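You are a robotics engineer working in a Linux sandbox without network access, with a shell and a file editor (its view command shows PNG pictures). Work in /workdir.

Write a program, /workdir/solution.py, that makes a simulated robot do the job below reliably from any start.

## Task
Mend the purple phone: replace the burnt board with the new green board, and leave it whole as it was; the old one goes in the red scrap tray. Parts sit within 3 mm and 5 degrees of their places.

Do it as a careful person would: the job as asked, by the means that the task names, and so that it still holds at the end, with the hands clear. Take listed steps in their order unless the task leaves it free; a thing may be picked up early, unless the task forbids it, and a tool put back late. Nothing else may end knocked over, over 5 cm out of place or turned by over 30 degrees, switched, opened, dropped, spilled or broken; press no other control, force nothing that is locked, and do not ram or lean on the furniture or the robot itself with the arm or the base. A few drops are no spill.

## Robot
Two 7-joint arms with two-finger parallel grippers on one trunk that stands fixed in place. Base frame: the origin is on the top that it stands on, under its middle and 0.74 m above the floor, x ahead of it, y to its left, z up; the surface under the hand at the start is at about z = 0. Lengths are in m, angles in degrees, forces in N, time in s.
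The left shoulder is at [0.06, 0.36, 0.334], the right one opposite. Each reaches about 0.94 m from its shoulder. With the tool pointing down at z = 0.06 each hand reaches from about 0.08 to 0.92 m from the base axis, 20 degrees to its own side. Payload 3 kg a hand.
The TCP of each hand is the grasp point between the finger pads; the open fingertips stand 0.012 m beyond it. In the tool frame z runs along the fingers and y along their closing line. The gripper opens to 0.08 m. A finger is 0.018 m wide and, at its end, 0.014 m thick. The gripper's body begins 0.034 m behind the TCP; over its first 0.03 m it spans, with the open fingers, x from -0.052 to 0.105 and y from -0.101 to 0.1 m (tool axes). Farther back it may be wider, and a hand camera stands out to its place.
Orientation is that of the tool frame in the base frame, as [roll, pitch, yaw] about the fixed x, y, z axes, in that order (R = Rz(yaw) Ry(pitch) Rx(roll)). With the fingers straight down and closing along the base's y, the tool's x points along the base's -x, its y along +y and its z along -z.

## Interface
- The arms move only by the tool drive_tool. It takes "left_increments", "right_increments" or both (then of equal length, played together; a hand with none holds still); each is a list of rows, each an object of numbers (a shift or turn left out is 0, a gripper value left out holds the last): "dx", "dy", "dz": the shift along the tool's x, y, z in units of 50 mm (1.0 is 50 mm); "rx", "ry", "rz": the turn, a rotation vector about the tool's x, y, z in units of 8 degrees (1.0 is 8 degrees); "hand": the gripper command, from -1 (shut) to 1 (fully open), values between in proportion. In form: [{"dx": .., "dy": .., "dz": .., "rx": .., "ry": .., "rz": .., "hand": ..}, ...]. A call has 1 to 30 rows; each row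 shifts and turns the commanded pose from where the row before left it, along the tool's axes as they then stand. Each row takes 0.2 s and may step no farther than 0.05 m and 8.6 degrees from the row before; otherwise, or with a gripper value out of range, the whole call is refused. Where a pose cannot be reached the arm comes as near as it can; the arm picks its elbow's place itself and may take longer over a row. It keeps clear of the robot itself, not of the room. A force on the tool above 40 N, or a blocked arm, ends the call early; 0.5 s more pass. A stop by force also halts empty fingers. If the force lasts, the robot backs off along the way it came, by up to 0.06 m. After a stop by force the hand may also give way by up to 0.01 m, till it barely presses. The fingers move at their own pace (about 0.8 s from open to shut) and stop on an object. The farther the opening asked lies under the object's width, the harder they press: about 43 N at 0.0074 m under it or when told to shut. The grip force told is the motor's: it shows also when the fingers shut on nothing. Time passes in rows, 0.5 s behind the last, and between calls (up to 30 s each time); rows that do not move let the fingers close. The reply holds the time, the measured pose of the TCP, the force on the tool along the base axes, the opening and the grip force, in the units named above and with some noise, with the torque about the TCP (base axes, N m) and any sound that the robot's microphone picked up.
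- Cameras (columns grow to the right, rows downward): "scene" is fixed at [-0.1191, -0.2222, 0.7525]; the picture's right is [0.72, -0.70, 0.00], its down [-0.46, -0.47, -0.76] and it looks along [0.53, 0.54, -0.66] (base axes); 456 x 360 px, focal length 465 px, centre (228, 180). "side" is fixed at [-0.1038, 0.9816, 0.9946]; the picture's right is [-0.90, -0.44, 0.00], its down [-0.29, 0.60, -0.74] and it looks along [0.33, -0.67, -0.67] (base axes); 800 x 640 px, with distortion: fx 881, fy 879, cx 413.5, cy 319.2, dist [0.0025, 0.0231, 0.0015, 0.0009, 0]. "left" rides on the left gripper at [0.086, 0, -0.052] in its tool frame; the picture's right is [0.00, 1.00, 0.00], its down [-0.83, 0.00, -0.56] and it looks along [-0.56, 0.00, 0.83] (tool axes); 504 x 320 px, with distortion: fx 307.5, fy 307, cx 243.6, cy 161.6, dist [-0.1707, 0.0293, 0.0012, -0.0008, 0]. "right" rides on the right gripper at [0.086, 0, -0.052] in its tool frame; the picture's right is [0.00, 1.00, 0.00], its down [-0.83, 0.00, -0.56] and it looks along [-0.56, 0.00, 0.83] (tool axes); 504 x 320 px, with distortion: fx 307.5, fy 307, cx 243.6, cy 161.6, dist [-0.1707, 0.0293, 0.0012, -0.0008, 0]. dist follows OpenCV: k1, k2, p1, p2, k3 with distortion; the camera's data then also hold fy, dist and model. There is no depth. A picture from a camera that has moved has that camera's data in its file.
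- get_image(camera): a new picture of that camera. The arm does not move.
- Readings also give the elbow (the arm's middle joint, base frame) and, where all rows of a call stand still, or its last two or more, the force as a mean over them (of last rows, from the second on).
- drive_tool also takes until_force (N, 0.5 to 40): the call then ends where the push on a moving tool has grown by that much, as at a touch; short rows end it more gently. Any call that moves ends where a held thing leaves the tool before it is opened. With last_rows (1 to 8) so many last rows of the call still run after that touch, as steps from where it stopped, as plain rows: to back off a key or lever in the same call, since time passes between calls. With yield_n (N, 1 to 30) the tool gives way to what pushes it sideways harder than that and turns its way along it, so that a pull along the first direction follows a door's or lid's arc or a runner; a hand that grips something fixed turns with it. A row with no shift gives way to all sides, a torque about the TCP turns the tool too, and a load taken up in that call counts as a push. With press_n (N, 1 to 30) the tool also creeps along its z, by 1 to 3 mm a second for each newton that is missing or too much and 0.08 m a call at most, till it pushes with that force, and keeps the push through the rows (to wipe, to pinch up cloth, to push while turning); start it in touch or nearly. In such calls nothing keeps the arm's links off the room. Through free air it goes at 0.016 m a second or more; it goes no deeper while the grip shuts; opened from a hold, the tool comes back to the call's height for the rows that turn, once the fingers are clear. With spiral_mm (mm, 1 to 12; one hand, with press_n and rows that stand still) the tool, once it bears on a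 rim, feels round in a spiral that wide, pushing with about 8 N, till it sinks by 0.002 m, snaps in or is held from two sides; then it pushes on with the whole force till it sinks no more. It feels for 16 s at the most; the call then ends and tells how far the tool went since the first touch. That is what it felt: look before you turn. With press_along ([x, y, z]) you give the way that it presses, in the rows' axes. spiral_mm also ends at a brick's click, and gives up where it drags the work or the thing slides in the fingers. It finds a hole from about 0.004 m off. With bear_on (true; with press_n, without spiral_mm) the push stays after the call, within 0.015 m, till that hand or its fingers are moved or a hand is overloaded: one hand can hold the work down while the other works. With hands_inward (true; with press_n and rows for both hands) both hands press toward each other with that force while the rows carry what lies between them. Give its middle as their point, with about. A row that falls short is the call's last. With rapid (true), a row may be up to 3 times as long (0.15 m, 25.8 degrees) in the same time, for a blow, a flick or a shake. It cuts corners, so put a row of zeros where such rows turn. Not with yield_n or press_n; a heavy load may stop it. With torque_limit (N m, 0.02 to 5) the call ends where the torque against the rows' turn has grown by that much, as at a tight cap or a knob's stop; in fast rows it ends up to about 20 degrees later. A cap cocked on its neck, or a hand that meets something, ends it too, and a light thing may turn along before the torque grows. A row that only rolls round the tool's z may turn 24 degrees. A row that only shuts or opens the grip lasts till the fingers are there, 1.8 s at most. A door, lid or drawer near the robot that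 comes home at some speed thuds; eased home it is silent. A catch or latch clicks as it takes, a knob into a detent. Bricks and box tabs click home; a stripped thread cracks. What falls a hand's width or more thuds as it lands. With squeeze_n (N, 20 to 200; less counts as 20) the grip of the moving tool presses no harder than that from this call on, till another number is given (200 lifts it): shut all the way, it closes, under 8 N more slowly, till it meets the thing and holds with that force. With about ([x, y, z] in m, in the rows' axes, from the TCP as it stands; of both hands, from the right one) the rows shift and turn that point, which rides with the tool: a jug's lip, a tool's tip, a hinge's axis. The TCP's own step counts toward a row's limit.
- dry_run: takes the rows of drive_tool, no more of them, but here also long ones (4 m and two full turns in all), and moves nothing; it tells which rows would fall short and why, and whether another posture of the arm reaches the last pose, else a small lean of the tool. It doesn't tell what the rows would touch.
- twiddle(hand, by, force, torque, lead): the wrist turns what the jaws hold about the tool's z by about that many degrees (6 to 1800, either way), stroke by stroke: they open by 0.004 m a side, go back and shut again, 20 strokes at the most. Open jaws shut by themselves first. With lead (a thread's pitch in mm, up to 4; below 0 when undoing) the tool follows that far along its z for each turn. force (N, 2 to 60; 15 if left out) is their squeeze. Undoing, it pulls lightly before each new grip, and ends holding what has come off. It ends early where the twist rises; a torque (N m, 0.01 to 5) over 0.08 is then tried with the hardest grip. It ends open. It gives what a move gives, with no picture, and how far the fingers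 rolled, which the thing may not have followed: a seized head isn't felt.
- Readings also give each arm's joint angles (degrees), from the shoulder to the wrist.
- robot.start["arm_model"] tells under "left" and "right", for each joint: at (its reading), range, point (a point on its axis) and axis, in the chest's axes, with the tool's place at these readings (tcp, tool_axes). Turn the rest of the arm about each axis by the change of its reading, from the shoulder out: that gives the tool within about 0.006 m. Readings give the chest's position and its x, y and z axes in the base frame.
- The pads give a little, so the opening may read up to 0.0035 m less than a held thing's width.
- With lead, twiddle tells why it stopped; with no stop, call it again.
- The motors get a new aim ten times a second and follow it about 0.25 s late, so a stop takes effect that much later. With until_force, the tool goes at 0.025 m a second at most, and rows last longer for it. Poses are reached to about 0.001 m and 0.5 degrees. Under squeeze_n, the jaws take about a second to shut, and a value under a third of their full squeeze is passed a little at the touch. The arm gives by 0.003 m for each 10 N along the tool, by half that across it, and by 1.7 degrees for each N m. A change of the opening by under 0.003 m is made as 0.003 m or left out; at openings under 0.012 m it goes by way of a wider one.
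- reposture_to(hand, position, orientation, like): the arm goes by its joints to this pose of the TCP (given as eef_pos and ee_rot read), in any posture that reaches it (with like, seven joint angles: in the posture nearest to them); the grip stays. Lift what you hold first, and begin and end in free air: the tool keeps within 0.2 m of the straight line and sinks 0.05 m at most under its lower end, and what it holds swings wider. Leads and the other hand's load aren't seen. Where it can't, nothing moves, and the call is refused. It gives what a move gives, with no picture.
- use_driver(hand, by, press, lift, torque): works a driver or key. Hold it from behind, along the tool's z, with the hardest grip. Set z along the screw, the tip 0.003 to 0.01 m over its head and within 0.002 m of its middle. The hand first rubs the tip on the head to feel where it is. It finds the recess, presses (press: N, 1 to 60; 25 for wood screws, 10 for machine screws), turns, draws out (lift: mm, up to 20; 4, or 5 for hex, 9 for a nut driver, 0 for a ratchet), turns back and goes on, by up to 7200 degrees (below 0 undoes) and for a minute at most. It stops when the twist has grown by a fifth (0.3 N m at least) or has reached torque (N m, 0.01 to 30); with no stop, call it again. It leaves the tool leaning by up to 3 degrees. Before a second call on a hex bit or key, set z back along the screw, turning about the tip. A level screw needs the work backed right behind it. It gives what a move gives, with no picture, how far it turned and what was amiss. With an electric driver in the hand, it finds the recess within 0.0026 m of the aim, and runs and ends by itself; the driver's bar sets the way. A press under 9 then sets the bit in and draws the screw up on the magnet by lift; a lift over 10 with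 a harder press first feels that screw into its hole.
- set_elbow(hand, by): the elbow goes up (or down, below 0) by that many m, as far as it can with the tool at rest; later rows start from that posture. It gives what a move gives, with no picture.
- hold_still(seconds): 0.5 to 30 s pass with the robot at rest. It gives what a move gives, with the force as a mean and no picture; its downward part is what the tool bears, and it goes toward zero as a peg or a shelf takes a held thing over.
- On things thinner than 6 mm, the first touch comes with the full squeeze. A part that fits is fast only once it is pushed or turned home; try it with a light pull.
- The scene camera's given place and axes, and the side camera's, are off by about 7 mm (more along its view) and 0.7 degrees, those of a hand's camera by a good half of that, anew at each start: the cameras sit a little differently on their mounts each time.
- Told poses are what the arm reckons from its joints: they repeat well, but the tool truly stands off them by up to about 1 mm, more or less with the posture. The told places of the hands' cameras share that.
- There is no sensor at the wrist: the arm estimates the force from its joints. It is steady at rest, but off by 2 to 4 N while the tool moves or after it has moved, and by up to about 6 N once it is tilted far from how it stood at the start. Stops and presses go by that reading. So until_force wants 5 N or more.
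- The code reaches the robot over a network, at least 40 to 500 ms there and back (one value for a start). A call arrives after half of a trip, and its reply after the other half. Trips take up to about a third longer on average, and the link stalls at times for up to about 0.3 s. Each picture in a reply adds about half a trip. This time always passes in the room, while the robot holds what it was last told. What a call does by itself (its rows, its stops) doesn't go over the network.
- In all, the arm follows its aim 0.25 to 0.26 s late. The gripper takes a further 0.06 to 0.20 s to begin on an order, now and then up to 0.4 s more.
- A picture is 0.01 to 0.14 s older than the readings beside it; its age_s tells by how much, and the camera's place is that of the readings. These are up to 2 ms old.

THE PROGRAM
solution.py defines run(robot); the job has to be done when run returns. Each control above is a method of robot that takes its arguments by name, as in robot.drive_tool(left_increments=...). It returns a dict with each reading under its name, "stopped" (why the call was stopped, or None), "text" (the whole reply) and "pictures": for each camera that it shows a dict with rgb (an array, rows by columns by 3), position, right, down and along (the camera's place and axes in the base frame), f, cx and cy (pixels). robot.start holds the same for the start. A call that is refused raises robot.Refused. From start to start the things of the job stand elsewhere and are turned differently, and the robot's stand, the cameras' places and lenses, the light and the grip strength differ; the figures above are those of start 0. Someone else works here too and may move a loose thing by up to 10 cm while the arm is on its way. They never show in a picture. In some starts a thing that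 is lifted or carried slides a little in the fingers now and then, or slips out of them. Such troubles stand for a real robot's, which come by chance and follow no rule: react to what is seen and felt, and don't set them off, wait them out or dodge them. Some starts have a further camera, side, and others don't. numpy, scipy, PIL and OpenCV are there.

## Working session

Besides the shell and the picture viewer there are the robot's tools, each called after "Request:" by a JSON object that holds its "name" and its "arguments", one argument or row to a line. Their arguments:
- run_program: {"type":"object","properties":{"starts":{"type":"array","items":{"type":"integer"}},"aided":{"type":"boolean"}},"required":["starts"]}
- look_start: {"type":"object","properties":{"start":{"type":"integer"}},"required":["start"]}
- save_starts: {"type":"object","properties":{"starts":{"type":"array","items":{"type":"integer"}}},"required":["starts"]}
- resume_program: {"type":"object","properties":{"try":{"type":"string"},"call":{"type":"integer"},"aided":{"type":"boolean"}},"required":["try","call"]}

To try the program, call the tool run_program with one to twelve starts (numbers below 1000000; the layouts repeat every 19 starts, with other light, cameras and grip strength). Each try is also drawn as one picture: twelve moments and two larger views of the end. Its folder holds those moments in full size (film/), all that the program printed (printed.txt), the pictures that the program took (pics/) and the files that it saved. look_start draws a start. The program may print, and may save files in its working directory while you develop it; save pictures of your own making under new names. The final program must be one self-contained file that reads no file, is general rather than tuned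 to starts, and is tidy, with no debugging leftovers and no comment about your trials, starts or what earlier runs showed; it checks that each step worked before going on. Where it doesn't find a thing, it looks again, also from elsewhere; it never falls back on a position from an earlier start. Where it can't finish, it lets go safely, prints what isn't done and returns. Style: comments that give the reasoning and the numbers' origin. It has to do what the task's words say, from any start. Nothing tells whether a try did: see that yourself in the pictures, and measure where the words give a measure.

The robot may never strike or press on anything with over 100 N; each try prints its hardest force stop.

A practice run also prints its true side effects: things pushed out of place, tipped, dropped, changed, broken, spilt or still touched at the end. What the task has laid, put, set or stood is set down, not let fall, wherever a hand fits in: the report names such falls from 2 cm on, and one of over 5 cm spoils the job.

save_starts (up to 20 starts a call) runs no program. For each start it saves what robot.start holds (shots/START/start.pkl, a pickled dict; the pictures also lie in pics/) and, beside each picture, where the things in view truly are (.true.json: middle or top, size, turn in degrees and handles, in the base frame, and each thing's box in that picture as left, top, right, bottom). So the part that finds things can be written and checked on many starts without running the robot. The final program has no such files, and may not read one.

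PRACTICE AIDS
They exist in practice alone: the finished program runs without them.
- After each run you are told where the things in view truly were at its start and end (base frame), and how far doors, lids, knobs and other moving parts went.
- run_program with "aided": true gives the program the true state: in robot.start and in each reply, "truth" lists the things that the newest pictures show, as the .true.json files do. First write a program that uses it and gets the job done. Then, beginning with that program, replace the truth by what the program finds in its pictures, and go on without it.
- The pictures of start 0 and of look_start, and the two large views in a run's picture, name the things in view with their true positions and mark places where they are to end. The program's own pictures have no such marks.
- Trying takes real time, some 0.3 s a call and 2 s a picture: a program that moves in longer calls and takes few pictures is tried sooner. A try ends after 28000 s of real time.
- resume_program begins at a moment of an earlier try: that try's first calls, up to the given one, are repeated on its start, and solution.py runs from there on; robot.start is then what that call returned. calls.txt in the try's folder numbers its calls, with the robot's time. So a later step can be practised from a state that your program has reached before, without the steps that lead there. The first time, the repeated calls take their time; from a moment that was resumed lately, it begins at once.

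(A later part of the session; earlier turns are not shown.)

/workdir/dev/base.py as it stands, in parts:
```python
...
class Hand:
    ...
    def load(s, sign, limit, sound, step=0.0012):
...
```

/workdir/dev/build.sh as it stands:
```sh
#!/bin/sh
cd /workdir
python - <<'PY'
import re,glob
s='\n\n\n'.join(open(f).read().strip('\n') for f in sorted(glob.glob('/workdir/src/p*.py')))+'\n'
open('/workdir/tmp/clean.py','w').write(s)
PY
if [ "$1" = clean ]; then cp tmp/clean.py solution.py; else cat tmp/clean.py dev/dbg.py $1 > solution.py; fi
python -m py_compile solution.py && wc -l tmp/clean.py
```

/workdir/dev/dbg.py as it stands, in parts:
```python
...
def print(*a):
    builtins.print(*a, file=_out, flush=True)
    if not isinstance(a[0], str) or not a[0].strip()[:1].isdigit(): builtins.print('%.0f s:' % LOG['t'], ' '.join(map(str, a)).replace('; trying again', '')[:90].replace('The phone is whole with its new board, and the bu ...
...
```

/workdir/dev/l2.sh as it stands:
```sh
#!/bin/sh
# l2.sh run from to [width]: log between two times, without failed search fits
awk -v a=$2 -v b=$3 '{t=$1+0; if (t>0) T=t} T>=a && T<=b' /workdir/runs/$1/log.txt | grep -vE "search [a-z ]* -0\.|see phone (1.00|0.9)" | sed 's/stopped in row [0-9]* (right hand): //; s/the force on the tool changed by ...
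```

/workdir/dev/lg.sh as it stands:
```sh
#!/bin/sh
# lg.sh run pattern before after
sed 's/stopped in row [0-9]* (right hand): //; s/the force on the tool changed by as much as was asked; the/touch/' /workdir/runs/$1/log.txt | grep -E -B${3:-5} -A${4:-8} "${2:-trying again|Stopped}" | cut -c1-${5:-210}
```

```bash
cd /workdir; dev/build.sh clean; sed -n '/^# -* job/,/# ----- putting a part down/p' solution.py
```

```text
1397 tmp/clean.py
# ------------------------------------------------------------------------------------------- job

CARRY = 0.044  # a carried part's underside: 4 mm over the whole phone, and under 5 cm over the mat
HOVER = 0.052  # the empty hand's lowest point: 12 mm over the phone
SUPPORTS = (0.0, 0.0135, 0.034)  # the mat, the board's rest or the holder's base, the open phone
GRIP = 40  # N; the pull that frees a part is borne by the pads' friction alone
MOVED = 0.11  # someone may move a thing by 0.1 m
CELL = 0.005  # the grain of the plan of the mat
SLOPE = 1.4  # the leaflet behind the mat leans back at 54 degrees

# Poses (x, y, z, yaw, lean) that together show the bench between the robot and the leaflet.
SURVEY = ((0.35, 0.12, 0.32, 0, 35), (0.30, 0.22, 0.24, 0, 30), (0.33, -0.04, 0.24, 0, 25))
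# Two lower poses round a place, from which even the speaker is 14 px wide. Their rays cross at 25
# degrees, and both show 0.14 by 0.2 m.
SEARCH_LOOKS = ((0.025, -0.035, 0.11, 0, 25), (-0.01, 0.035, 0.11, 0, 10))
SEARCH_PLACES = list(itertools.product((0.27, 0.39), (-0.18, -0.05, 0.08, 0.21, 0.34)))
# Poses over the phone that differ enough to tell the camera's shifts from its turns.
CALIBRATION = ((-0.03, 0, 0.13, 0, 0), (0.03, 0, 0.12, 0, 25),
               (-0.03, 0, 0.09, -30, 0), (-0.03, 0, 0.09, 30, 0))


class Thing:
    def __init__(self, name, shape):
        self.name, self.shape = name, shape
        self.frame = None  # where it was last seen


class Part(Thing):
    """A part of the phone. These numbers are given in mm:

    home: its seat's x and z in the holder's frame.
    spot: where it is best laid aside, as x from the robot and y from the holder.
    grasp, pull: the TCP's x and z in its own frame, for putting it in and for pulling it out. At
    z = 13.6 the fingertips end 1.2 mm above its underside, and so above the phone's rim.
    """

    def __init__(self, name, shape, home, spot, grasp=(0, 13.6), pull=None):
        super().__init__(name, shape)
        self.spot, self.home = np.multiply(spot, MM), level(home[0] * MM, 0, home[1] * MM)
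        self.grasp, self.pull = (down(x * MM, 0, z * MM) for x, z in (grasp, pull or grasp))
        self.seated = True

    def middle(self):
        """The middle of its top."""
        x0, x1, _, _ = self.shape.bounds()
        return np.array([(x0 + x1) / 2, 0, self.shape.top])

    def width(self, grasp):
        x0, x1, y0, y1, _ = self.shape.blocks[0]
        return y1 - y0 if abs(grasp[1, 1]) > 0.7 else x1 - x0

    def grasps(self):
        """Ways to grip it, as (cost, kind, grasp): its own grasp turned, leaned, rolled and slid.

        A turn by 90 degrees grips it by its ends. Each departure from its own grasp costs about
        as much as a millimetre of bite. Grasps of one kind need the same reach of the arm.
        """
        x0, x1, *_ = self.shape.blocks[0]
        for turn, lean, roll, slide in itertools.product(
                (0, 180, 90, 270), (0, 15, 25, -15), (0, 12, -12), (0, 5, -5, 18, -18)):
            width = self.width(level(0, 0, 0, turn))
            if width < 0.07:  # the fingers open to 0.08 m
                x = (x0 + x1) / 2 if turn % 180 else self.grasp[0, 3]
                z = self.grasp[2, 3] - TIP - width / 2 * np.sin(np.radians(abs(roll)))
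                tips = level(x, 0, z, turn) @ pose((slide * MM, 0, 0), (roll, 0, 0))
                cost = (turn != 0) + (turn == 270) + abs(lean) / 40 + abs(roll) / 12
                cost += min(abs(slide) / 7, 1)
                yield cost, (turn, lean), tips @ down(0, 0, 0, 0, lean) @ up(-TIP)

    def bite(self, grasp):
        """How deep, in mm, the worse of the two pads holds it, as a mean over its best 5 mm."""
        x0, x1, y0, y1, top = self.shape.blocks[0]
        sides = np.array([1, -1]) * (self.width(grasp) / 2 - 2 * MM)
        x, y, z = apply(grasp, grid(np.arange(-9, 10) * MM, sides, TIP)).T
        depth = np.clip(top - z, 0, top) * ((x0 < x) & (x < x1) & (y0 < y) & (y < y1))
        return np.sort(depth)[:, -5:].mean(1).min() / MM


class Job:
    def __init__(self, robot):
        self.robot, self.hand = robot, Hand(robot, "right")
        self.told_mount = inv(self.hand.tool) @ camera_frame(robot.start["pictures"]["right"])
        self.mount = self.told_mount
        self.survey = []  # the first wide views
        self.plan = self.bare = None  # points on the bench, and which of them show bare mat
        self.leaflet = np.inf  # the x of its foot
        self.held, self.hold = None, None  # the part in the hand, and its frame in the tool's
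        self.hold_seen = False  # whether the last picture bore that frame out
        self.failed = []  # the tool's poses in grasps that did not work

        self.holder = Thing("phone", draw_phone())
        self.tray = Thing("scrap tray", draw_tray())
        self.rest = Thing("board's rest", draw_rest())
        # The spots leave room round each part, and no part is carried over another.
        self.cover = Part("back cover", draw_cover(), (0, 30), (385, -215))
        # The pads are twice as wide as the speaker, so they grip it off its middle: clear of the
        # battery's guides when pulling, and clear of the board's blocks when putting it in.
        self.covering = [
            self.cover,
            Part("aerial", draw_aerial(), (-49.5, 31), (315, -122), (0, 14)),
            Part("battery", draw_battery(), (-6, 32), (392, -122), (0, 13.3)),
            Part("speaker", draw_speaker(), (-43.4, 32), (268, -120), (4, 13.5), (-2.5, 12.9))]
        self.old = Part("burnt board", draw_board("brown", "gold", "black"), (-51, 31), (200, 0))
        self.new = Part("new board", draw_board("green", "silver", "silver"), (-51, 31), (200, 0))
        self.new.seated = False
        self.parts = self.covering + [self.old, self.new]

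    # ----- looking

    def look(self):
        picture = self.hand.call("get_image", camera="right")["pictures"]["right"]
        tool = camera_frame(picture) @ inv(self.told_mount)
        return View(picture, tool, self.hand.gap, self.mount)

    def look_from(self, place):
        self.hand.travel(place)
        return self.look()

    def mat(self):
        """The mat's height as the arm reckons it."""
        return 0.0 if self.holder.frame is None else self.holder.frame[2, 3]

    def seat(self, part):
        return self.holder.frame @ part.home

    def note(self, thing, frame):
        """Notes where a thing is. The holder is a surer guide to seated parts than their edges."""
        thing.frame = frame
        for part in self.parts:
            if part.seated and thing is self.holder:
                part.frame = self.seat(part)

    def placed(self):
        """All things whose place is known."""
        things = [self.holder, self.tray, self.rest] + self.parts
        return [thing for thing in things if thing.frame is not None]

    def accept(self, view, thing, fits, least):
        """Takes the best fit that has the thing's colour as its frame, if it agrees well enough."""
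        for frame, score in sorted(fits, key=score_of, reverse=True):
            mistaken = thing is self.old and colour_fits(view, self.new.shape, frame)
            mistaken |= frame[0, 3] > self.leaflet  # the leaflet has pictures of the parts
            if score >= least and colour_fits(view, thing.shape, frame) and not mistaken:
                self.note(thing, frame)
                return score
        return 0.0

    def see(self, view, thing, least=0.0):
        """Measures a thing where it is expected. Returns the agreement, or 0 if it is not there."""
        fit = track(view, thing.shape, thing.frame, LYING)
        return self.accept(view, thing, [fit], max(thing.shape.fair, least))

    def sight(self, view, thing):
        """Finds a thing that may have been moved: in this view, or else from elsewhere."""
        score = self.see(view, thing)
        if score < SURE:
            fits = level_fits([view], thing.shape, thing.frame, MOVED)
            if not self.accept(view, thing, fits, max(SURE, score + 0.1)) and not score:
                self.hunt(thing)

    def hunt(self, thing):
        """Looks for a thing from over its last place, then from ever farther, in pairs of views."""
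        x, y = SURVEY[0][:2] if thing.frame is None else thing.frame[:2, 3]
        places = [(np.clip(x, 0.24, 0.40), y)]
        places += sorted(SEARCH_PLACES, key=lambda place: np.hypot(place[0] - x, place[1] - y))
        if not self.held:
            self.hand.grip(0.08)  # takes the fingers out of the picture's middle
        best = 0.0
        for place in places:
            looks = [level(*place) @ down(*look) for look in SEARCH_LOOKS]
            if self.hand.reaches(*looks):
                views = [self.look_from(look) for look in looks]
                arounds = [level(*place, self.mat() + height) for height in SUPPORTS]
                if isinstance(thing, Part):
                    self.see(views[0], self.holder, SURE)  # whatever went wrong may have shifted it
                    fits = free_fits(views, thing.shape, arounds, MOVED)
                else:
                    fits = level_fits(views, thing.shape, arounds[0], MOVED)
                best = self.accept(views[0], thing, fits, max(best, 0.66)) or best
                if best >= 0.75:
                    return
        if not best:  # a poorer fit is used only when no place shows a good one
            raise Stuck(f"the {thing.name} was not found")

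    def measure_hold(self, view):
        """Sees how the held part sits in the fingers, where it may have slid or swung."""
        part = self.held
        part.frame = view.tool @ self.hold
        fits = [track(view, part.shape, part.frame, HELD)]
        if fits[0][1] < SURE:
            frame, score = track(view, part.shape, part.frame, ASKEW)
            fits.append((frame, score - 0.1))
        self.hold_seen = self.accept(view, part, fits, part.shape.fair) > 0
        self.hold = inv(view.tool) @ part.frame

    # ----- getting ready

    def get_ready(self):
        """Moves the left hand aside, calibrates the right camera and finds the three things."""
        Hand(self.robot, "left").travel(down(0.33, 0.66, 0.36))
        self.hand.square_up()
        self.survey = [self.look_from(down(*place)) for place in SURVEY]
        self.set_mount(mount_from_fingers(self.survey, self.told_mount))
        self.find(self.holder)
        self.calibrate()
        self.map_mat()
        self.find(self.tray)
        self.find(self.new, SUPPORTS[1])
        if self.new.frame[2, 3] > self.mat() + SUPPORTS[1] / 2:
            self.rest.frame = at_height(self.new.frame, self.mat())

    def set_mount(self, mount):
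        self.mount = mount
        for view in self.survey:
            view.set_mount(mount)

    def map_mat(self):
        """Notes where the first views show bare mat, and where the leaflet stands behind it.

        The leaflet's foot is taken from a strip right of the holder, where nothing else stands.
        """
        self.plan = grid(np.arange(0.14, 0.56, CELL), np.arange(-0.35, 0.4, CELL), self.mat())
        blue = np.any([view.shows(self.plan) & has_hue(view.colours(self.plan), COLOURS["blue"])
                       for view in self.survey], 0)
        self.bare = cv2.medianBlur(blue.astype(np.uint8), 3)  # drops the mat's printed lines
        beside = np.abs(self.plan[0, :, 1] - self.holder.frame[1, 3] + 0.14) < 0.07
        ends = (self.plan[..., 0] * self.bare).max(0)[beside]
        self.leaflet = max(np.percentile(ends, 10), self.holder.frame[0, 3] + 0.11)

    def find(self, thing, height=0.0):
        for view, place in zip(self.survey, SURVEY):
            around = level(place[0] - 0.04, place[1], self.mat() + height)
            if self.accept(view, thing, level_fits([view], thing.shape, around, place[2]), 0.75):
                return
        self.hunt(thing)

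    def calibrate(self):
        holder = self.holder
        for _ in range(3):
            views = [self.look_from(holder.frame @ down(*place)) for place in CALIBRATION]
            mount, frame, score = mount_from_phone(views, self.mount, holder.shape, holder.frame)
            if score >= SURE and colour_fits(views[0], self.cover.shape, frame @ self.cover.home):
                self.set_mount(mount)
                self.note(holder, frame)
                return
            self.hunt(holder)
        raise Stuck("the phone could not be measured")

    # ----- taking a part

    def take(self, part):
        """Grips a part wherever it is, and lifts it to the carrying height."""
        hand = self.hand
        for _ in range(5):
            grasp = self.approach(part)
            if grasp is not None:
                break
        else:
            raise Trouble("it does not stay where it was seen")
        catches = hand.open_catches
        hand.grip(max(part.width(grasp) - 0.02, 0), squeeze_n=GRIP)
        if not -0.003 < hand.gap - part.width(grasp) < 0.004:  # the pads give by about 1 mm
            self.failed.append(hand.tool)
            raise Trouble(f"the fingers closed to {hand.gap / MM:.0f} mm")
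        hand.held_gap = hand.gap
        self.held, self.hold = part, inv(grasp)
        if self.in_seat(part):
            self.pull(part, catches)
        else:
            hand.move(up(max(self.mat() + CARRY - part.frame[2, 3], 0.008)) @ hand.aim, step=0.01)
        self.rise(CARRY)
        self.measure_hold(self.look())

    def in_seat(self, part):
        return part.seated or close_to(part.frame, self.seat(part), 0.003, 5)

    def approach(self, part):
        """Brings the open fingers round a part. Returns the grasp, or None for another go."""
        hand = self.hand
        guide = self.holder if part.seated else part
        grasp, room = self.choose_grasp(part)
        hand.grip(part.width(grasp) + room if room else 0.08)
        view = self.look_from(self.above(part.frame @ grasp))
        self.sight(view, guide)
        if self.over_tray(part):
            self.sight(view, self.tray)

        grasp, room = self.choose_grasp(part)
        goal = part.frame @ grasp
        if not close_to(hand.tool, self.above(goal), 0.008, 10):
            return None
        if not room:
            self.drag(part, goal)
            self.hunt(part)
            return None
        if abs(hand.gap - part.width(grasp) - room) > 0.003:  # the gripper's least step
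            hand.grip(part.width(grasp) + room)
        for back, step in ((0.012, 0.004), (0.005, 0.002), (0, 0.001)):  # ever more slowly
            if hand.move(goal @ up(-back), step=step, trust=0.8, until_force=8):
                grasp = grasp @ up((inv(goal) @ hand.tool)[2, 3])  # a touch ended it higher up
                break

        # The fingers may hide most of a loose part; the opening on it then tells if it is there.
        seen = self.see(self.look(), guide)
        deep = close_to(hand.tool, goal, 0.002, 3)
        ready = (seen and deep) if part.seated else (deep or part.bite(grasp) > 2)
        if ready and close_to(hand.tool, part.frame @ grasp, 0.002, 3):
            return grasp
        self.failed.append(goal)
        raise Trouble("the fingers did not get round it")

    def raised(self, tool, height):
        """That pose of the tool, raised if need be till the whole hand is so high over the mat."""
        lowest = apply(tool, hand_points(0.06, 0.02))[:, 2].min()
        return up(max(self.mat() + height - lowest, 0)) @ tool

    def above(self, goal):
        return self.raised(goal @ up(-0.02), HOVER)

    def rise(self, height):
        self.hand.rise(self.raised(self.hand.tool, height)[2, 3])

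    def clearance(self, points):
        """How far the lowest of these points stays above all that is known to lie under it."""
        least = np.min(points[:, 2] - np.maximum(self.mat(), SLOPE * (points[:, 0] - self.leaflet)))
        for thing in self.placed():
            x, y, z = apply(inv(thing.frame), points).T
            for x0, x1, y0, y1, top in thing.shape.blocks:
                least = np.min(z[(x0 < x) & (x < x1) & (y0 < y) & (y < y1)] - top, initial=least)
        return least

    def choose_grasp(self, part):
        """The best grasp that the arm reaches, and the room by which the fingers open for it.

        Each is raised till the hand clears its surroundings, and must then still bite 2.5 mm deep.
        If none does, the room is 0 and the grasp is the place of the shut fingers on the part.
        """
        choices = [(-9, "pull", part.pull, 0.015)] if self.in_seat(part) else []
        for (cost, kind, grasp), room in itertools.product(part.grasps(), (0.015, 0.007)):
            points = hand_points(part.width(grasp), room)
            for _ in range(3):
                tool = part.frame @ grasp
                clear = self.clearance(apply(tool, points))
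                if clear > 0.3 * MM or part.bite(grasp) < 2.5:
                    break
                grasp = grasp @ up(clear - 0.7 * MM)
            if clear > 0.3 * MM and part.bite(grasp) > 2.5:
                cost += abs(yaw_of(tool)) / 120 + tilt_of(tool) / 50 + (room < 0.01)
                cost += cramp(apply(tool, WRIST)) / 0.04 + 2 * wrist_at_limit(tool)
                cost += sum(close_to(tool, other, 0.012, 35) for other in self.failed)
                choices.append((cost - min(part.bite(grasp), 3.5), kind, grasp, room))
        for yaw in (0, 90):
            tool = down(*apply(part.frame, part.middle()), yaw)
            tool = up(-self.clearance(apply(tool, hand_points(0, 0)))) @ tool
            choices.append((9, yaw, inv(part.frame) @ tool, 0))
        tried = set()
        for _, kind, grasp, room in sorted(choices, key=lambda choice: choice[0]):
            goal = part.frame @ grasp
            if kind not in tried and self.hand.reaches(self.above(goal), goal):
                return grasp, room
            tried.add(kind)
        raise Stuck(f"the {part.name} is out of reach")

    def drag(self, part, touch):
        """Slides a part that leaves the fingers no room into the open, under their shut tips."""
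        hand = self.hand
        target = self.tray.frame if self.over_tray(part) else self.free_spot(part, touch[:2, 3])
        way = (target - touch)[:2, 3]
        way *= min(1, 0.04 / (norm(way) + MM))
        hand.grip(0.0)
        hand.lower(touch, 0.008)
        rest = hand.force
        for _ in range(8):  # in strokes that keep the push at 8 N, as a leaning part sinks
            push = (hand.force - rest)[2]
            hand.move(level(*way / 8, (push - 8) * 0.3 * MM) @ hand.aim, step=0.0015, trust=0)
        self.rise(HOVER)

    def pull(self, part, catches):
        """Pulls a part out of its catch. While that holds, the arm stays short of its aim.

        The holder's near end lifts at 14 N, and a catch may take a little more. Short tugs, ever
        harder, then add the holder's inertia to its weight: the aim is taken back within 0.2 s,
        long before the arm is there.
        """
        hand, start = self.hand, self.hand.aim
        self.holder.shape = draw_holder()  # the cover is no guide to it any more
        try:
            for tug in (0, 0.04, 0.05, 0.07, 0.09):
                if tug:
                    hand.drive([{"dz": -tug / 0.05}, {"dz": (tug + 0.002) / 0.05}], rapid=True)
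                    hand.aim = up(-0.002) @ hand.aim
                hand.move(up(0.01) @ start, step=0.001, trust=0)
                if hand.aim[2, 3] - hand.tool[2, 3] < 0.003 and hand.force[2] > -8:
                    part.seated = False
                    return
            hand.move(up(0.001) @ start, step=0.001, trust=0)
            raise Trouble("it did not come off")
        finally:
            part.seated &= hand.open_catches <= catches  # it may pop and then leave the fingers

    # ----- putting a part down
```

```bash
cd /workdir; python - <<'E'
import pickle,glob,numpy as np
np.set_printoptions(precision=2,suppress=True,linewidth=200)
fs=sorted(glob.glob('shots/*/start.pkl'),key=lambda f:(int(f.split('/')[1])%19,int(f.split('/')[1])))
print(len(fs))
for f in fs[:45]:
    s=pickle.load(open(f,'rb')); n=int(f.split('/')[1])
    print(n%19,n,np.array(s['right_eef_pos']),np.round(s['right_ee_rot']),np.round(s['right_joint angles']).astype(int),np.array(s['left_eef_pos']),np.round(s['left_ee_rot']))
E
```

```text
19
0 0 [0.56 0.04 0.35] [180.   0. 180.] [35 16  4 95 -1 70 40] [0.44 0.42 0.33] [180.   0. 180.]
1 1 [ 0.56 -0.07  0.35] [-180.    0.  180.] [ 26   4   4 111   0  65  30] [0.45 0.44 0.32] [ 180.    0. -180.]
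2 2 [0.48 0.07 0.25] [-180.   -0.  180.] [ 41  14   5 113  -1  53  46] [0.42 0.49 0.35] [-180.   -0. -180.]
3 3 [ 0.57 -0.12  0.35] [ 180.    0. -180.] [ 20   2   5 113   0  65  25] [0.5  0.45 0.31] [180.   0. 180.]
4 4 [ 0.54 -0.01  0.26] [ 180.   -0. -180.] [ 31  11   5 115  -1  54  37] [0.47 0.35 0.34] [-180.    0. -180.]
5 5 [ 0.52 -0.    0.28] [ 180.    0. -180.] [ 33   9   5 115  -1  56  39] [0.47 0.41 0.32] [ 180.    0. -180.]
6 6 [ 0.56 -0.06  0.31] [180.   0. 180.] [ 25   6   6 114  -1  60  31] [0.49 0.46 0.31] [ 180.    0. -180.]
7 7 [ 0.64 -0.11  0.33] [ 180.    0. -180.] [ 19  15   4 100  -1  65  24] [0.56 0.37 0.27] [ 180.    0. -180.]
8 8 [ 0.6  -0.13  0.29] [-180.    0.  180.] [ 17   9   6 113  -1  58  24] [0.52 0.36 0.3 ] [-180.    0. -180.]
9 9 [ 0.63 -0.12  0.3 ] [ 180.    0. -180.] [ 19  14   4 105  -1  62  24] [0.5  0.41 0.27] [180.   0. 180.]
10 10 [ 0.55 -0.11  0.31] [ 180.   -0. -180.] [ 22   1   5 121   0  58  27] [0.46 0.35 0.33] [ 180.    0. -180.]
11 11 [ 0.65 -0.01  0.25] [ 180.    0. -180.] [29 29  1 90 -1 61 31] [0.48 0.47 0.29] [180.   0. 180.]
12 12 [ 0.59 -0.12  0.25] [-180.    0.  180.] [ 21  11   4 117  -1  52  25] [0.43 0.35 0.34] [-180.    0. -180.]
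13 13 [ 0.54 -0.08  0.33] [180.  -0. 180.] [ 25   1   4 117   0  62  30] [0.49 0.33 0.35] [ 180.    0. -180.]
14 14 [ 0.51 -0.1   0.26] [-180.    0. -180.] [ 26   0   5 130   0  50  30] [0.54 0.41 0.31] [-180.    0. -180.]
15 15 [0.48 0.01 0.27] [180.   0. 180.] [ 35   6   6 120  -1  54  42] [0.4  0.54 0.26] [-180.    0. -180.]
16 16 [0.52 0.09 0.31] [-180.    0.  180.] [ -1  28  54  97 -24  68  59] [0.38 0.56 0.3 ] [ 180.    0. -180.]
17 17 [ 0.48 -0.02  0.27] [-180.    0.  180.] [ 34   4   5 124   0  52  39] [0.51 0.35 0.34] [-180.    0.  180.]
18 18 [ 0.62 -0.11  0.29] [ 180.    0. -180.] [ 21  14   4 106  -1  60  25] [0.48 0.47 0.34] [-180.   -0.  180.]
```

Request:
{"name": "save_starts", "arguments": {
  "starts": [152,153,168]
}}

```text
shots/152: start.pkl, pics/000_scene.true.json, pics/000_right.true.json, pics/000_left.true.json, pics/000_side.true.json
shots/153: start.pkl, pics/000_scene.true.json, pics/000_right.true.json, pics/000_left.true.json, pics/000_side.true.json
shots/168: start.pkl, pics/000_scene.true.json, pics/000_right.true.json, pics/000_left.true.json, pics/000_side.true.json
```

```bash
cd /workdir; python - <<'E'
import pickle,glob,numpy as np
np.set_printoptions(precision=3,suppress=True,linewidth=200)
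for n in (0,152,1,153,16,168):
    s=pickle.load(open('shots/%d/start.pkl'%n,'rb'))
    print(n%19,n,np.array(s['right_eef_pos']),np.round(s['right_joint angles']).astype(int),np.array(s['left_eef_pos']),list(s['pictures']), s['pictures']['right']['f'])
E
```

```text
0 0 [0.559 0.043 0.353] [35 16  4 95 -1 70 40] [0.436 0.418 0.33 ] ['scene', 'right', 'left', 'side'] 307.5
0 152 [ 0.549 -0.022  0.283] [ 30  11   5 112  -1  57  36] [0.487 0.45  0.346] ['scene', 'right', 'left', 'side'] 307.5
1 1 [ 0.555 -0.07   0.35 ] [ 26   4   4 111   0  65  30] [0.447 0.439 0.316] ['scene', 'right', 'left', 'side'] 307.5
1 153 [ 0.534 -0.075  0.309] [ 26   2   5 119   0  59  31] [0.529 0.414 0.263] ['scene', 'right', 'left', 'side'] 307.5
16 16 [0.522 0.091 0.308] [ -1  28  54  97 -24  68  59] [0.378 0.555 0.299] ['scene', 'right', 'left', 'side'] 307.5
16 168 [0.558 0.049 0.276] [ 35  20   5 101  -2  60  41] [0.432 0.514 0.27 ] ['scene', 'right', 'left', 'side'] 307.5
```

Request:
{"name": "save_starts", "arguments": {
  "starts": [300,301,302,303,304,305,306,307,308,309,310,311,312,313,314,315,316,317,318,319]
}}

```text
shots/300: start.pkl, pics/000_scene.true.json, pics/000_right.true.json, pics/000_left.true.json, pics/000_side.true.json
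shots/301: start.pkl, pics/000_scene.true.json, pics/000_right.true.json, pics/000_left.true.json, pics/000_side.true.json
shots/302: start.pkl, pics/000_scene.true.json, pics/000_right.true.json, pics/000_left.true.json, pics/000_side.true.json
shots/303: start.pkl, pics/000_scene.true.json, pics/000_right.true.json, pics/000_left.true.json, pics/000_side.true.json
shots/304: start.pkl, pics/000_scene.true.json, pics/000_right.true.json, pics/000_left.true.json, pics/000_side.true.json
shots/305: start.pkl, pics/000_scene.true.json, pics/000_right.true.json, pics/000_left.true.json, pics/000_side.true.json
shots/306: start.pkl, pics/000_scene.true.json, pics/000_right.true.json, pics/000_left.true.json, pics/000_side.true.json
shots/307: start.pkl, pics/000_scene.true.json, pics/000_right.true.json, pics/000_left.true.json, pics/000_side.true.json
shots/308: start.pkl, pics/000_scene.true.json, pics/000_right.true.json, pics/000_left.true.json, pics/000_side.true.json
shots/309: start.pkl, pics/000_scene.true.json, pics/000_right.true.json, pics/000_left.true.json, pics/000_side.true.json
shots/310: start.pkl, pics/000_scene.true.json, pics/000_right.true.json, pics/000_left.true.json, pics/000_side.true.json
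shots/311: start.pkl, pics/000_scene.true.json, pics/000_right.true.json, pics/000_left.true.json, pics/000_side.true.json
shots/312: start.pkl, pics/000_scene.true.json, pics/000_right.true.json, pics/000_left.true.json, pics/000_side.true.json
shots/313: start.pkl, pics/000_scene.true.json, pics/000_right.true.json, pics/000_left.true.json, pics/000_side.true.json
shots/314: start.pkl, pics/000_scene.true.json, pics/000_right.true.json, pics/000_left.true.json, pics/000_side.true.json
shots/315: start.pkl, pics/000_scene.true.json, pics/000_right.true.json, pics/000_left.true.json, pics/000_side.true.json
shots/316: start.pkl, pics/000_scene.true.json, pics/000_right.true.json, pics/000_left.true.json, pics/000_side.true.json
shots/317: start.pkl, pics/000_scene.true.json, pics/000_right.true.json, pics/000_left.true.json, pics/000_side.true.json
shots/318: start.pkl, pics/000_scene.true.json, pics/000_right.true.json, pics/000_left.true.json, pics/000_side.true.json
shots/319: start.pkl, pics/000_scene.true.json, pics/000_right.true.json, pics/000_left.true.json, pics/000_side.true.json
```

Request:
{"name": "save_starts", "arguments": {
  "starts": [320,321,322,323,324,325,326,327,328,329,330,331,332,333,334,335,336,337,338,339]
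}}

```text
shots/320: start.pkl, pics/000_scene.true.json, pics/000_right.true.json, pics/000_left.true.json, pics/000_side.true.json
shots/321: start.pkl, pics/000_scene.true.json, pics/000_right.true.json, pics/000_left.true.json, pics/000_side.true.json
shots/322: start.pkl, pics/000_scene.true.json, pics/000_right.true.json, pics/000_left.true.json, pics/000_side.true.json
shots/323: start.pkl, pics/000_scene.true.json, pics/000_right.true.json, pics/000_left.true.json, pics/000_side.true.json
shots/324: start.pkl, pics/000_scene.true.json, pics/000_right.true.json, pics/000_left.true.json, pics/000_side.true.json
shots/325: start.pkl, pics/000_scene.true.json, pics/000_right.true.json, pics/000_left.true.json, pics/000_side.true.json
shots/326: start.pkl, pics/000_scene.true.json, pics/000_right.true.json, pics/000_left.true.json, pics/000_side.true.json
shots/327: start.pkl, pics/000_scene.true.json, pics/000_right.true.json, pics/000_left.true.json, pics/000_side.true.json
shots/328: start.pkl, pics/000_scene.true.json, pics/000_right.true.json, pics/000_left.true.json, pics/000_side.true.json
shots/329: start.pkl, pics/000_scene.true.json, pics/000_right.true.json, pics/000_left.true.json, pics/000_side.true.json
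shots/330: start.pkl, pics/000_scene.true.json, pics/000_right.true.json, pics/000_left.true.json, pics/000_side.true.json
shots/331: start.pkl, pics/000_scene.true.json, pics/000_right.true.json, pics/000_left.true.json, pics/000_side.true.json
shots/332: start.pkl, pics/000_scene.true.json, pics/000_right.true.json, pics/000_left.true.json, pics/000_side.true.json
shots/333: start.pkl, pics/000_scene.true.json, pics/000_right.true.json, pics/000_left.true.json, pics/000_side.true.json
shots/334: start.pkl, pics/000_scene.true.json, pics/000_right.true.json, pics/000_left.true.json, pics/000_side.true.json
shots/335: start.pkl, pics/000_scene.true.json, pics/000_right.true.json, pics/000_left.true.json, pics/000_side.true.json
shots/336: start.pkl, pics/000_scene.true.json, pics/000_right.true.json, pics/000_left.true.json, pics/000_side.true.json
shots/337: start.pkl, pics/000_scene.true.json, pics/000_right.true.json, pics/000_left.true.json, pics/000_side.true.json
shots/338: start.pkl, pics/000_scene.true.json, pics/000_right.true.json, pics/000_left.true.json, pics/000_side.true.json
shots/339: start.pkl, pics/000_scene.true.json, pics/000_right.true.json, pics/000_left.true.json, pics/000_side.true.json
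```

Request:
{"name": "save_starts", "arguments": {
  "starts": [340,341,342,343,344,345,346,347,348,349,350,351,352,353,354,355,356,357,358,359]
}}

```text
shots/340: start.pkl, pics/000_scene.true.json, pics/000_right.true.json, pics/000_left.true.json, pics/000_side.true.json
shots/341: start.pkl, pics/000_scene.true.json, pics/000_right.true.json, pics/000_left.true.json, pics/000_side.true.json
shots/342: start.pkl, pics/000_scene.true.json, pics/000_right.true.json, pics/000_left.true.json, pics/000_side.true.json
shots/343: start.pkl, pics/000_scene.true.json, pics/000_right.true.json, pics/000_left.true.json, pics/000_side.true.json
shots/344: start.pkl, pics/000_scene.true.json, pics/000_right.true.json, pics/000_left.true.json, pics/000_side.true.json
shots/345: start.pkl, pics/000_scene.true.json, pics/000_right.true.json, pics/000_left.true.json, pics/000_side.true.json
shots/346: start.pkl, pics/000_scene.true.json, pics/000_right.true.json, pics/000_left.true.json, pics/000_side.true.json
shots/347: start.pkl, pics/000_scene.true.json, pics/000_right.true.json, pics/000_left.true.json, pics/000_side.true.json
shots/348: start.pkl, pics/000_scene.true.json, pics/000_right.true.json, pics/000_left.true.json, pics/000_side.true.json
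shots/349: start.pkl, pics/000_scene.true.json, pics/000_right.true.json, pics/000_left.true.json, pics/000_side.true.json
shots/350: start.pkl, pics/000_scene.true.json, pics/000_right.true.json, pics/000_left.true.json, pics/000_side.true.json
shots/351: start.pkl, pics/000_scene.true.json, pics/000_right.true.json, pics/000_left.true.json, pics/000_side.true.json
shots/352: start.pkl, pics/000_scene.true.json, pics/000_right.true.json, pics/000_left.true.json, pics/000_side.true.json
shots/353: start.pkl, pics/000_scene.true.json, pics/000_right.true.json, pics/000_left.true.json, pics/000_side.true.json
shots/354: start.pkl, pics/000_scene.true.json, pics/000_right.true.json, pics/000_left.true.json, pics/000_side.true.json
shots/355: start.pkl, pics/000_scene.true.json, pics/000_right.true.json, pics/000_left.true.json, pics/000_side.true.json
shots/356: start.pkl, pics/000_scene.true.json, pics/000_right.true.json, pics/000_left.true.json, pics/000_side.true.json
shots/357: start.pkl, pics/000_scene.true.json, pics/000_right.true.json, pics/000_left.true.json, pics/000_side.true.json
shots/358: start.pkl, pics/000_scene.true.json, pics/000_right.true.json, pics/000_left.true.json, pics/000_side.true.json
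shots/359: start.pkl, pics/000_scene.true.json, pics/000_right.true.json, pics/000_left.true.json, pics/000_side.true.json
```

```bash
cd /workdir; python - <<'E'
import pickle,glob,numpy as np
np.set_printoptions(precision=2,suppress=True,linewidth=200)
R=[]
for n in range(300,360):
    s=pickle.load(open('shots/%d/start.pkl'%n,'rb')); p=s['pictures']['right']; im=p['rgb'].astype(float)
    R.append(np.r_[n,s['right_eef_pos'],s['left_eef_pos'],s['right_joint angles'][2],s['left_joint angles'][2],p['f'],im.mean(),im.reshape(-1,3).mean(0)/im.mean(), np.median(np.abs(np.diff(im,axis=1))), p['rgb'].shape[:2]])
R=np.array(R); print(R.min(0)); print(R.max(0))
for r in R:
    if abs(r[7])>12 or abs(r[8])>12 or np.linalg.norm(r[1:4]-r[4:7])<0.33: print(r)
o=np.argsort(R[:,10]); print(R[o[:4]][:,[0,10]].ravel(),R[o[-4:]][:,[0,10]].ravel())
o=np.argsort(R[:,11]-R[:,13]); print(R[o[:3]][:,[0,11,12,13]],R[o[-3:]][:,[0,11,12,13]])
o=np.argsort(R[:,14]); print(R[o[-6:]][:,[0,14]].ravel())
E
```

```text
[300.     0.47  -0.13   0.25   0.35   0.31   0.24 -44.5  -33.3  307.5   86.02   0.88   0.99   0.89   1.   320.   504.  ]
[359.     0.68   0.1    0.35   0.56   0.56   0.35   6.5    3.4  307.5  147.53   1.09   1.05   1.1    2.   320.   504.  ]
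[301.     0.63   0.     0.28   0.35   0.49   0.26   4.3  -33.3  307.5  128.1    1.06   1.03   0.92   1.   320.   504.  ]
[317.     0.48  -0.06   0.35   0.49   0.46   0.27 -44.5   -0.5  307.5  120.29   0.93   1.03   1.05   2.   320.   504.  ]
[323.     0.49   0.02   0.32   0.35   0.42   0.29   4.7  -18.1  307.5  110.43   0.99   1.05   0.96   1.   320.   504.  ]
[311.    86.02 304.    88.32 313.    91.21 336.    92.73] [301.   128.1  335.   136.24 344.   144.46 352.   147.53]
[[316.     0.88   1.03   1.1 ]
 [326.     0.9    1.02   1.08]
 [347.     0.92   1.04   1.04]] [[321.     1.09   1.01   0.9 ]
 [332.     1.09   1.01   0.89]
 [359.     1.09   1.03   0.89]]
[336.   2. 343.   2. 346.   2. 355.   2. 350.   2. 351.   2.]
```

```bash
cd /workdir; dev/build.sh
```

```text
1397 tmp/clean.py
```

Request:
{"name": "run_program", "arguments": {
  "starts": [317,301,311,352,316,359],
  "aided": true
}}

```text
start 317: the program ran to its end; ended at 383 s after 338 calls; force stops 0; side effects: none; picture: runs/041_start317/film.png
truly, at the start (base frame, m): new green board middle [0.209, 0.169, 0.016], turned -110.0 degrees; purple back cover middle [0.325, 0.05, 0.035], turned -90.0 degrees; scrap top [0.38, 0.205, 0.004], turned -90.0 degrees; leaflet middle [0.579, -0.024, 0.133], turned -92.0 degrees; red scrap tray middle [0.38, 0.205, 0.01], turned -90.0 degrees; clamped phone middle [0.329, 0.05, 0.019], turned -90.0 degrees
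truly, at the end (base frame, m): new green board middle [0.279, 0.048, 0.034], turned -89.0 degrees; purple back cover middle [0.323, 0.048, 0.035], turned -89.0 degrees; burnt board middle [0.381, 0.205, 0.007], turned -89.0 degrees; scrap top [0.38, 0.205, 0.004], turned -90.0 degrees; clamped phone middle [0.327, 0.048, 0.019], turned -89.0 degrees; red scrap tray middle [0.38, 0.205, 0.01], turned -90.0 degrees; port board rest middle [0.207, 0.169, 0.007], turned -110.0 degrees; leaflet middle [0.579, -0.024, 0.133], turned -92.0 degrees; green battery cell middle [0.324, -0.355, 0.013], turned -90.0 degrees; green battery cell middle [0.362, -0.355, 0.013], turned -90.0 degrees; white cell rest middle [0.305, -0.355, 0.003], turned -90.0 degrees
99 s: battery: it left the fingers
378 s: OK

start 301: the program ran to its end; ended at 378 s after 208 calls; force stops 0; side effects: none; picture: runs/041_start301/film.png
truly, at the start (base frame, m): new green board middle [0.166, 0.218, 0.016], turned -89.0 degrees; purple back cover middle [0.275, 0.1, 0.035], turned -90.0 degrees; scrap top [0.33, 0.255, 0.004], turned -90.0 degrees; leaflet middle [0.568, 0.176, 0.133], turned -91.0 degrees; red scrap tray middle [0.33, 0.255, 0.01], turned -90.0 degrees; port board rest middle [0.164, 0.218, 0.007], turned -89.0 degrees
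truly, at the end (base frame, m): new green board middle [0.225, -0.007, 0.003], turned 71.0 degrees; white speaker bar middle [0.271, -0.02, 0.002], turned -90.0 degrees; purple back cover middle [0.385, -0.114, 0.005], turned -90.0 degrees; burnt board middle [0.331, 0.256, 0.007], turned -90.0 degrees; scrap top [0.33, 0.255, 0.004], turned -90.0 degrees; red scrap tray middle [0.33, 0.255, 0.01], turned -90.0 degrees; port board rest middle [0.164, 0.218, 0.007], turned -89.0 degrees; clamped phone middle [0.278, 0.099, 0.019], turned -89.0 degrees; leaflet middle [0.568, 0.176, 0.133], turned -91.0 degrees
186 s: new board: it left the fingers
360 s: Stopped: the new board was not found. Not done: put in the new board; put in the speaker;

start 311: the program ran to its end; ended at 372 s after 316 calls; force stops 1, the hardest at 44 N; side effects: none; picture: runs/041_start311/film.png
truly, at the start (base frame, m): new green board middle [0.231, 0.19, 0.016], turned -52.0 degrees; purple back cover middle [0.325, 0.05, 0.035], turned -90.0 degrees; scrap top [0.38, 0.205, 0.004], turned -90.0 degrees; leaflet middle [0.571, -0.005, 0.133], turned -84.0 degrees; red scrap tray middle [0.38, 0.205, 0.01], turned -90.0 degrees
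truly, at the end (base frame, m): new green board middle [0.281, 0.05, 0.034], turned -90.0 degrees; purple back cover middle [0.325, 0.05, 0.035], turned -90.0 degrees; burnt board middle [0.381, 0.205, 0.007], turned -90.0 degrees; scrap top [0.381, 0.205, 0.004], turned -90.0 degrees; clamped phone middle [0.329, 0.05, 0.019], turned -90.0 degrees; red scrap tray middle [0.381, 0.205, 0.01], turned -90.0 degrees; port board rest middle [0.229, 0.188, 0.007], turned -52.0 degrees; leaflet middle [0.571, -0.005, 0.133], turned -84.0 degrees; green battery cell middle [0.324, -0.355, 0.013], turned -90.0 degrees; green battery cell middle [0.362, -0.355, 0.013], turned -90.0 degrees; green battery cell middle [0.286, -0.355, 0.013], turned -90.0 degrees
142 s: LIMIT ['lay_aside', 'set_down']
367 s: OK

start 352: the program ran to its end; ended at 379 s after 295 calls; force stops 0; side effects: none; picture: runs/041_start352/film.png
truly, at the start (base frame, m): new green board middle [0.223, 0.186, 0.016], turned -122.0 degrees; purple back cover middle [0.325, 0.05, 0.035], turned -90.0 degrees; scrap top [0.38, 0.205, 0.004], turned -90.0 degrees; leaflet middle [0.578, -0.042, 0.133], turned -80.0 degrees; clamped phone middle [0.329, 0.05, 0.019], turned -90.0 degrees; red scrap tray middle [0.38, 0.205, 0.01], turned -90.0 degrees; green battery cell middle [0.362, -0.355, 0.013], turned -90.0 degrees
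truly, at the end (base frame, m): new green board middle [0.28, 0.049, 0.034], turned -89.0 degrees; purple back cover middle [0.324, 0.049, 0.035], turned -90.0 degrees; burnt board middle [0.382, 0.205, 0.007], turned -89.0 degrees; scrap top [0.38, 0.205, 0.004], turned -90.0 degrees; clamped phone middle [0.328, 0.049, 0.019], turned -89.0 degrees; red scrap tray middle [0.38, 0.205, 0.01], turned -90.0 degrees; port board rest middle [0.221, 0.187, 0.007], turned -122.0 degrees; leaflet middle [0.578, -0.042, 0.133], turned -80.0 degrees; green battery cell middle [0.324, -0.355, 0.013], turned -90.0 degrees; green battery cell middle [0.286, -0.355, 0.013], turned -90.0 degrees; green battery cell middle [0.362, -0.355, 0.013], turned -90.0 degrees; white cell rest middle [0.305, -0.355, 0.003], turned -90.0 degrees; green battery cell middle [0.248, -0.355, 0.013], turned -90.0 degrees
374 s: OK

start 316: the program ran to its end; ended at 416 s after 277 calls; force stops 0; side effects: none; picture: runs/041_start316/film.png
truly, at the start (base frame, m): new green board middle [0.247, 0.19, 0.016], turned -89.0 degrees; purple back cover middle [0.325, 0.05, 0.035], turned -90.0 degrees; scrap top [0.38, 0.205, 0.004], turned -90.0 degrees; leaflet middle [0.594, 0.144, 0.133], turned -83.0 degrees; clamped phone middle [0.329, 0.05, 0.019], turned -90.0 degrees; red scrap tray middle [0.38, 0.205, 0.01], turned -90.0 degrees; green battery cell middle [0.362, -0.355, 0.013], turned -90.0 degrees; port board rest middle [0.245, 0.19, 0.007], turned -89.0 degrees; green battery cell middle [0.324, -0.355, 0.013], turned -90.0 degrees; white cell rest middle [0.305, -0.355, 0.003], turned -90.0 degrees; green battery cell middle [0.286, -0.355, 0.013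], turned -90.0 degrees
truly, at the end (base frame, m): new green board middle [0.28, 0.048, 0.034], turned -90.0 degrees; purple back cover middle [0.324, 0.049, 0.035], turned -90.0 degrees; burnt board middle [0.381, 0.205, 0.007], turned -90.0 degrees; scrap top [0.38, 0.205, 0.004], turned -90.0 degrees; clamped phone middle [0.328, 0.049, 0.019], turned -90.0 degrees; port board rest middle [0.245, 0.19, 0.007], turned -89.0 degrees; red scrap tray middle [0.38, 0.205, 0.01], turned -90.0 degrees; leaflet middle [0.594, 0.144, 0.133], turned -83.0 degrees; green battery cell middle [0.324, -0.355, 0.013], turned -90.0 degrees; green battery cell middle [0.286, -0.355, 0.013], turned -90.0 degrees; green battery cell middle [0.362, -0.355, 0.013], turned -90.0 degrees; white cell rest middle [0.305, -0.355, 0.003], turned -90.0 degrees; green battery cell middle [0.248, -0.355, 0.013], turned -90.0 degrees
410 s: OK

start 359: the program ran to its end; ended at 403 s after 358 calls; force stops 0; side effects: none; picture: runs/041_start359/film.png
truly, at the start (base frame, m): new green board middle [0.292, 0.204, 0.016], turned -79.0 degrees; purple back cover middle [0.325, 0.05, 0.035], turned -90.0 degrees; scrap top [0.38, 0.205, 0.004], turned -90.0 degrees; leaflet middle [0.552, 0.034, 0.133], turned -93.0 degrees; red scrap tray middle [0.38, 0.205, 0.01], turned -90.0 degrees; clamped phone middle [0.329, 0.05, 0.019], turned -90.0 degrees
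truly, at the end (base frame, m): new green board middle [0.281, 0.05, 0.034], turned -89.0 degrees; purple back cover middle [0.325, 0.05, 0.035], turned -90.0 degrees; burnt board middle [0.38, 0.206, 0.007], turned -90.0 degrees; scrap top [0.38, 0.206, 0.004], turned -90.0 degrees; clamped phone middle [0.329, 0.05, 0.019], turned -90.0 degrees; leaflet middle [0.552, 0.034, 0.133], turned -93.0 degrees; port board rest middle [0.289, 0.203, 0.007], turned -79.0 degrees; red scrap tray middle [0.38, 0.206, 0.01], turned -90.0 degrees
175 s: new board: it left the fingers
264 s: battery: it left the fingers
399 s: OK
```

```bash
cd /workdir; dev/l2.sh 041_start301 160 215 200; echo; dev/l2.sh 041_start359 155 225 200; echo; dev/lg.sh 041_start311 LIMIT 3 3 200
```

```text
 160.1 #31 scrap/carry see burnt board 0.76 [322.4 255.3 44.5 yaw -0.0 tilt 0.3] T ([0.329, 0.255, 0.047], 0.0, 1)
 160.1 #31 scrap/carry see scrap tray 0.75 [330.8 254.9 0.6 yaw -0.0 tilt 0.0] T ([0.33, 0.255, 0.01], 0.0, 0)
 166.7 stop: touch [324.1 255.9 17.8 yaw 0.2 tilt 0.3] F [-0.3 1.1 0.6] gap 0.0448
 166.7 release at [324.1 255.9 17.8 yaw 0.2 tilt 0.3] part-seat [ 99.7 156.4 -27.4 -0. -0.1 -0. ] hold [ 0.2 0. 0.3 -0.1 0.2 0.2]
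 169.3 #32 scrap/set_down see burnt board 0.93 [323.4 256.2 4.6 yaw 0.2 tilt 0.0] T ([0.331, 0.256, 0.007], 0.0, 0)
 169.3 #33 scrap/in_tray see scrap tray 1.00 [330.2 255.3 0.3 yaw -0.1 tilt 0.0] T ([0.33, 0.255, 0.01], 0.0, 0)
 169.3 TAKE new board
 169.3 dry: right hand would fall short: row 1, 2 (row 1: the arm would meet the robot's body; short by 0.016 m and 0.0 degrees; no clear posture reaches the last pose from here; it does with the tool
 169.3 dry: right hand would fall short: row 1, 2 (row 1: the arm would meet the other arm; short by 0.042 m and 3.0 degrees; no clear posture reaches the last pose from here; it does with the tool tu
 169.3 dry: right hand would fall short: row 2 (row 2: the arm would meet the robot's body; short by 0.013 m and 0.0 degrees; no clear posture reaches the last pose from here; it does with the tool tu
 169.3 grasp [ 1.6 0. 15.4] turn -0 rel tilt 25 tool [160.3 217.4 29.4 yaw 0.3 tilt 25.0] room 0.015 bite 3.3
 173.5 #34 see new board 0.83 [158.9 217.6 14.0 yaw 0.4 tilt 0.0] T ([0.166, 0.218, 0.016], 1.0, 0)
 173.5 dry: right hand would fall short: row 1, 2, 3 (row 1: the arm would meet the robot's body; short by 0.004 m and 10.0 degrees; no clear posture reaches the last pose from here; it does with the 
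 173.5 dry: right hand would fall short: row 1, 2 (row 1: the arm would meet the robot's body; short by 0.012 m and 26.0 degrees; no clear posture reaches the last pose from here; it does with the too
 173.5 dry: right hand would fall short: row 2 (row 2: the arm would meet the robot's body; short by 0.013 m and 0.0 degrees; no clear posture reaches the last pose from here; it does with the tool tu
 173.5 grasp [ 1.6 0. 15.4] turn -0 rel tilt 25 tool [160.5 217.6 29.4 yaw 0.4 tilt 25.0] room 0.015 bite 3.2
 179.9 #35 see new board 0.88 [159.1 217.9 13.9 yaw 0.2 tilt 0.0] T ([0.166, 0.218, 0.016], 1.0, 0)
 182.6 #36 take see new board 0.88 [160.0 217.4 43.6 yaw 0.5 tilt 0.2] T ([0.167, 0.217, 0.046], 0.0, 0)
 182.6 gap 44.8 hold [-5.8 0.1 4.4 0. 24.8 -0.2] F [-2.4 -0.6 -1.1]
 182.6 INSERT new board
 182.6 LAY_ASIDE new board
 185.5 stop: the held thing left the tool; the commanded pose is now th [196.6 5.0 60.6 yaw -0.2 tilt 24.6] F [-1.7 1.3 -1.2] gap 0.0259
new board: it left the fingers; trying again
 187.4 HUNT new board
 192.7 #37 hunt see phone 0.86 [274.7 99.4 0.2 yaw 0.7 tilt 0.0] T ([0.278, 0.099, 0.019], 1.0, 0)
 211.5 #39 hunt see phone -0.51 [268.7 97.8 0.2 yaw 0.3 tilt 0.0] d T ([0.278, 0.099, 0.019], 1.0, 0)

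 156.4 #32 scrap/set_down see burnt board 0.99 [373.0 206.3 3.5 yaw -0.1 tilt 0.0] T ([0.38, 0.206, 0.007], 0.0, 0)
 156.4 #33 scrap/in_tray see scrap tray 1.00 [381.0 206.0 -0.9 yaw 0.0 tilt 0.0] T ([0.38, 0.206, 0.01], 0.0, 0)
 156.4 TAKE new board
 159.3 #34 see new board 1.00 [284.4 202.1 13.1 yaw 10.5 tilt 0.0] T ([0.292, 0.204, 0.016], 11.0, 0)
 164.9 #35 see new board 0.95 [284.4 202.0 12.9 yaw 10.5 tilt 0.0] T ([0.292, 0.204, 0.016], 11.0, 0)
 167.3 #36 take see new board 0.96 [285.0 202.4 42.4 yaw 10.6 tilt 0.4] T ([0.292, 0.204, 0.046], 11.0, 0)
 167.3 gap 44.8 hold [-1.1 0.1 0.9 0.1 -0. -0. ] F [0.7 0.1 0.2]
 167.3 INSERT new board
 169.5 #37 insert/line_up/carry see new board 0.99 [272.4 49.8 42.7 yaw -0.0 tilt 0.4] T ([0.28, 0.05, 0.045], 0.0, 1)
 171.1 #38 insert/line_up see new board 0.95 [274.4 49.5 38.4 yaw -0.0 tilt 0.3] T ([0.281, 0.05, 0.042], 0.0, 0)
 171.1 LAY_ASIDE new board
 175.3 stop: the held thing left the tool; the commanded pose is now th [318.2 314.4 60.8 yaw 0.2 tilt 0.1] F [2.2 1.1 0.9] gap 0.0256
new board: it left the fingers; trying again
 177.0 HUNT new board
 181.9 #39 hunt see phone -0.49 [324.9 47.7 -0.7 yaw -0.1 tilt 0.0] d T ([0.329, 0.05, 0.019], 0.0, 0)
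 181.9 #39 hunt search new board 0.90 [314.9 289.5 -0.8 yaw 0.1 tilt 0.0] T ([0.322, 0.29, 0.003], 0.0, 0)
 181.9 TAKE new board
 200.7 #41 see new board 0.97 [315.0 289.8 -0.8 yaw -0.1 tilt 0.0] T ([0.322, 0.29, 0.003], 0.0, 0)
 206.9 #42 see new board 1.00 [315.3 289.3 -0.9 yaw -0.0 tilt 0.0] T ([0.322, 0.29, 0.003], 0.0, 0)
 209.4 #43 take see new board 1.00 [314.9 290.0 42.9 yaw -0.0 tilt 0.1] T ([0.321, 0.29, 0.047], 0.0, 0)
 209.4 gap 44.8 hold [-0.3 0.1 0.5 0. 0. 0.1] F [1.2 0.2 0. ]
 209.4 INSERT new board
 212.7 #44 insert/line_up/carry see new board 0.99 [273.4 49.7 43.9 yaw -0.1 tilt 0.1] T ([0.28, 0.05, 0.047], 0.0, 0)
 214.6 #45 insert/line_up see new board 0.97 [273.1 49.6 39.9 yaw -0.1 tilt 0.1] T ([0.28, 0.05, 0.043], 0.0, 0)
 218.4 stop: touch [274.0 49.1 45.9 yaw 0.6 tilt 0.4] F [-0.4 0.8 1.8] gap 0.0448
 224.4 heard: snap -> open 4

 133.9     gap 47.4 hold [-7.   0.1 -1.1  0.   0.  -0.1] F [-0.4 -1.2  0.2]
 133.9 LAY_ASIDE speaker
 136.2   #26 lay_aside/carry see speaker 0.93 [269.9 -70.3 43.8 yaw 0.1 tilt 0.1] d [-0.1  0.   0.  -0.   0.   0. ] T ([0.271, -0.07, 0.047], 0.0, 0)
LIMIT ['lay_aside', 'set_down']
 141.8     stop: the force on the tool passed its limit at 44 N (the readin [266.7 -70.3 12.7 yaw 0.0 tilt 0.2] F [-0.2 -0.7  2.7] gap 0.0474
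 141.8     release at [266.7 -70.3 12.7 yaw 0.0 tilt 0.2] part-seat [ -11.3 -120.1  -30.9   -0.2    0.     0.2] hold [-6.9 -0.1 -1.1  0.   0.  -0.1]
 146.3   #27 lay_aside/set_down see speaker 1.00 [269.2 -70.4 -0.5 yaw 0.2 tilt 0.0] d [-0.8 -0.4 -0.   0.  -0.   0.2] T ([0.27, -0.07, 0.002], 0.0, 0)
```

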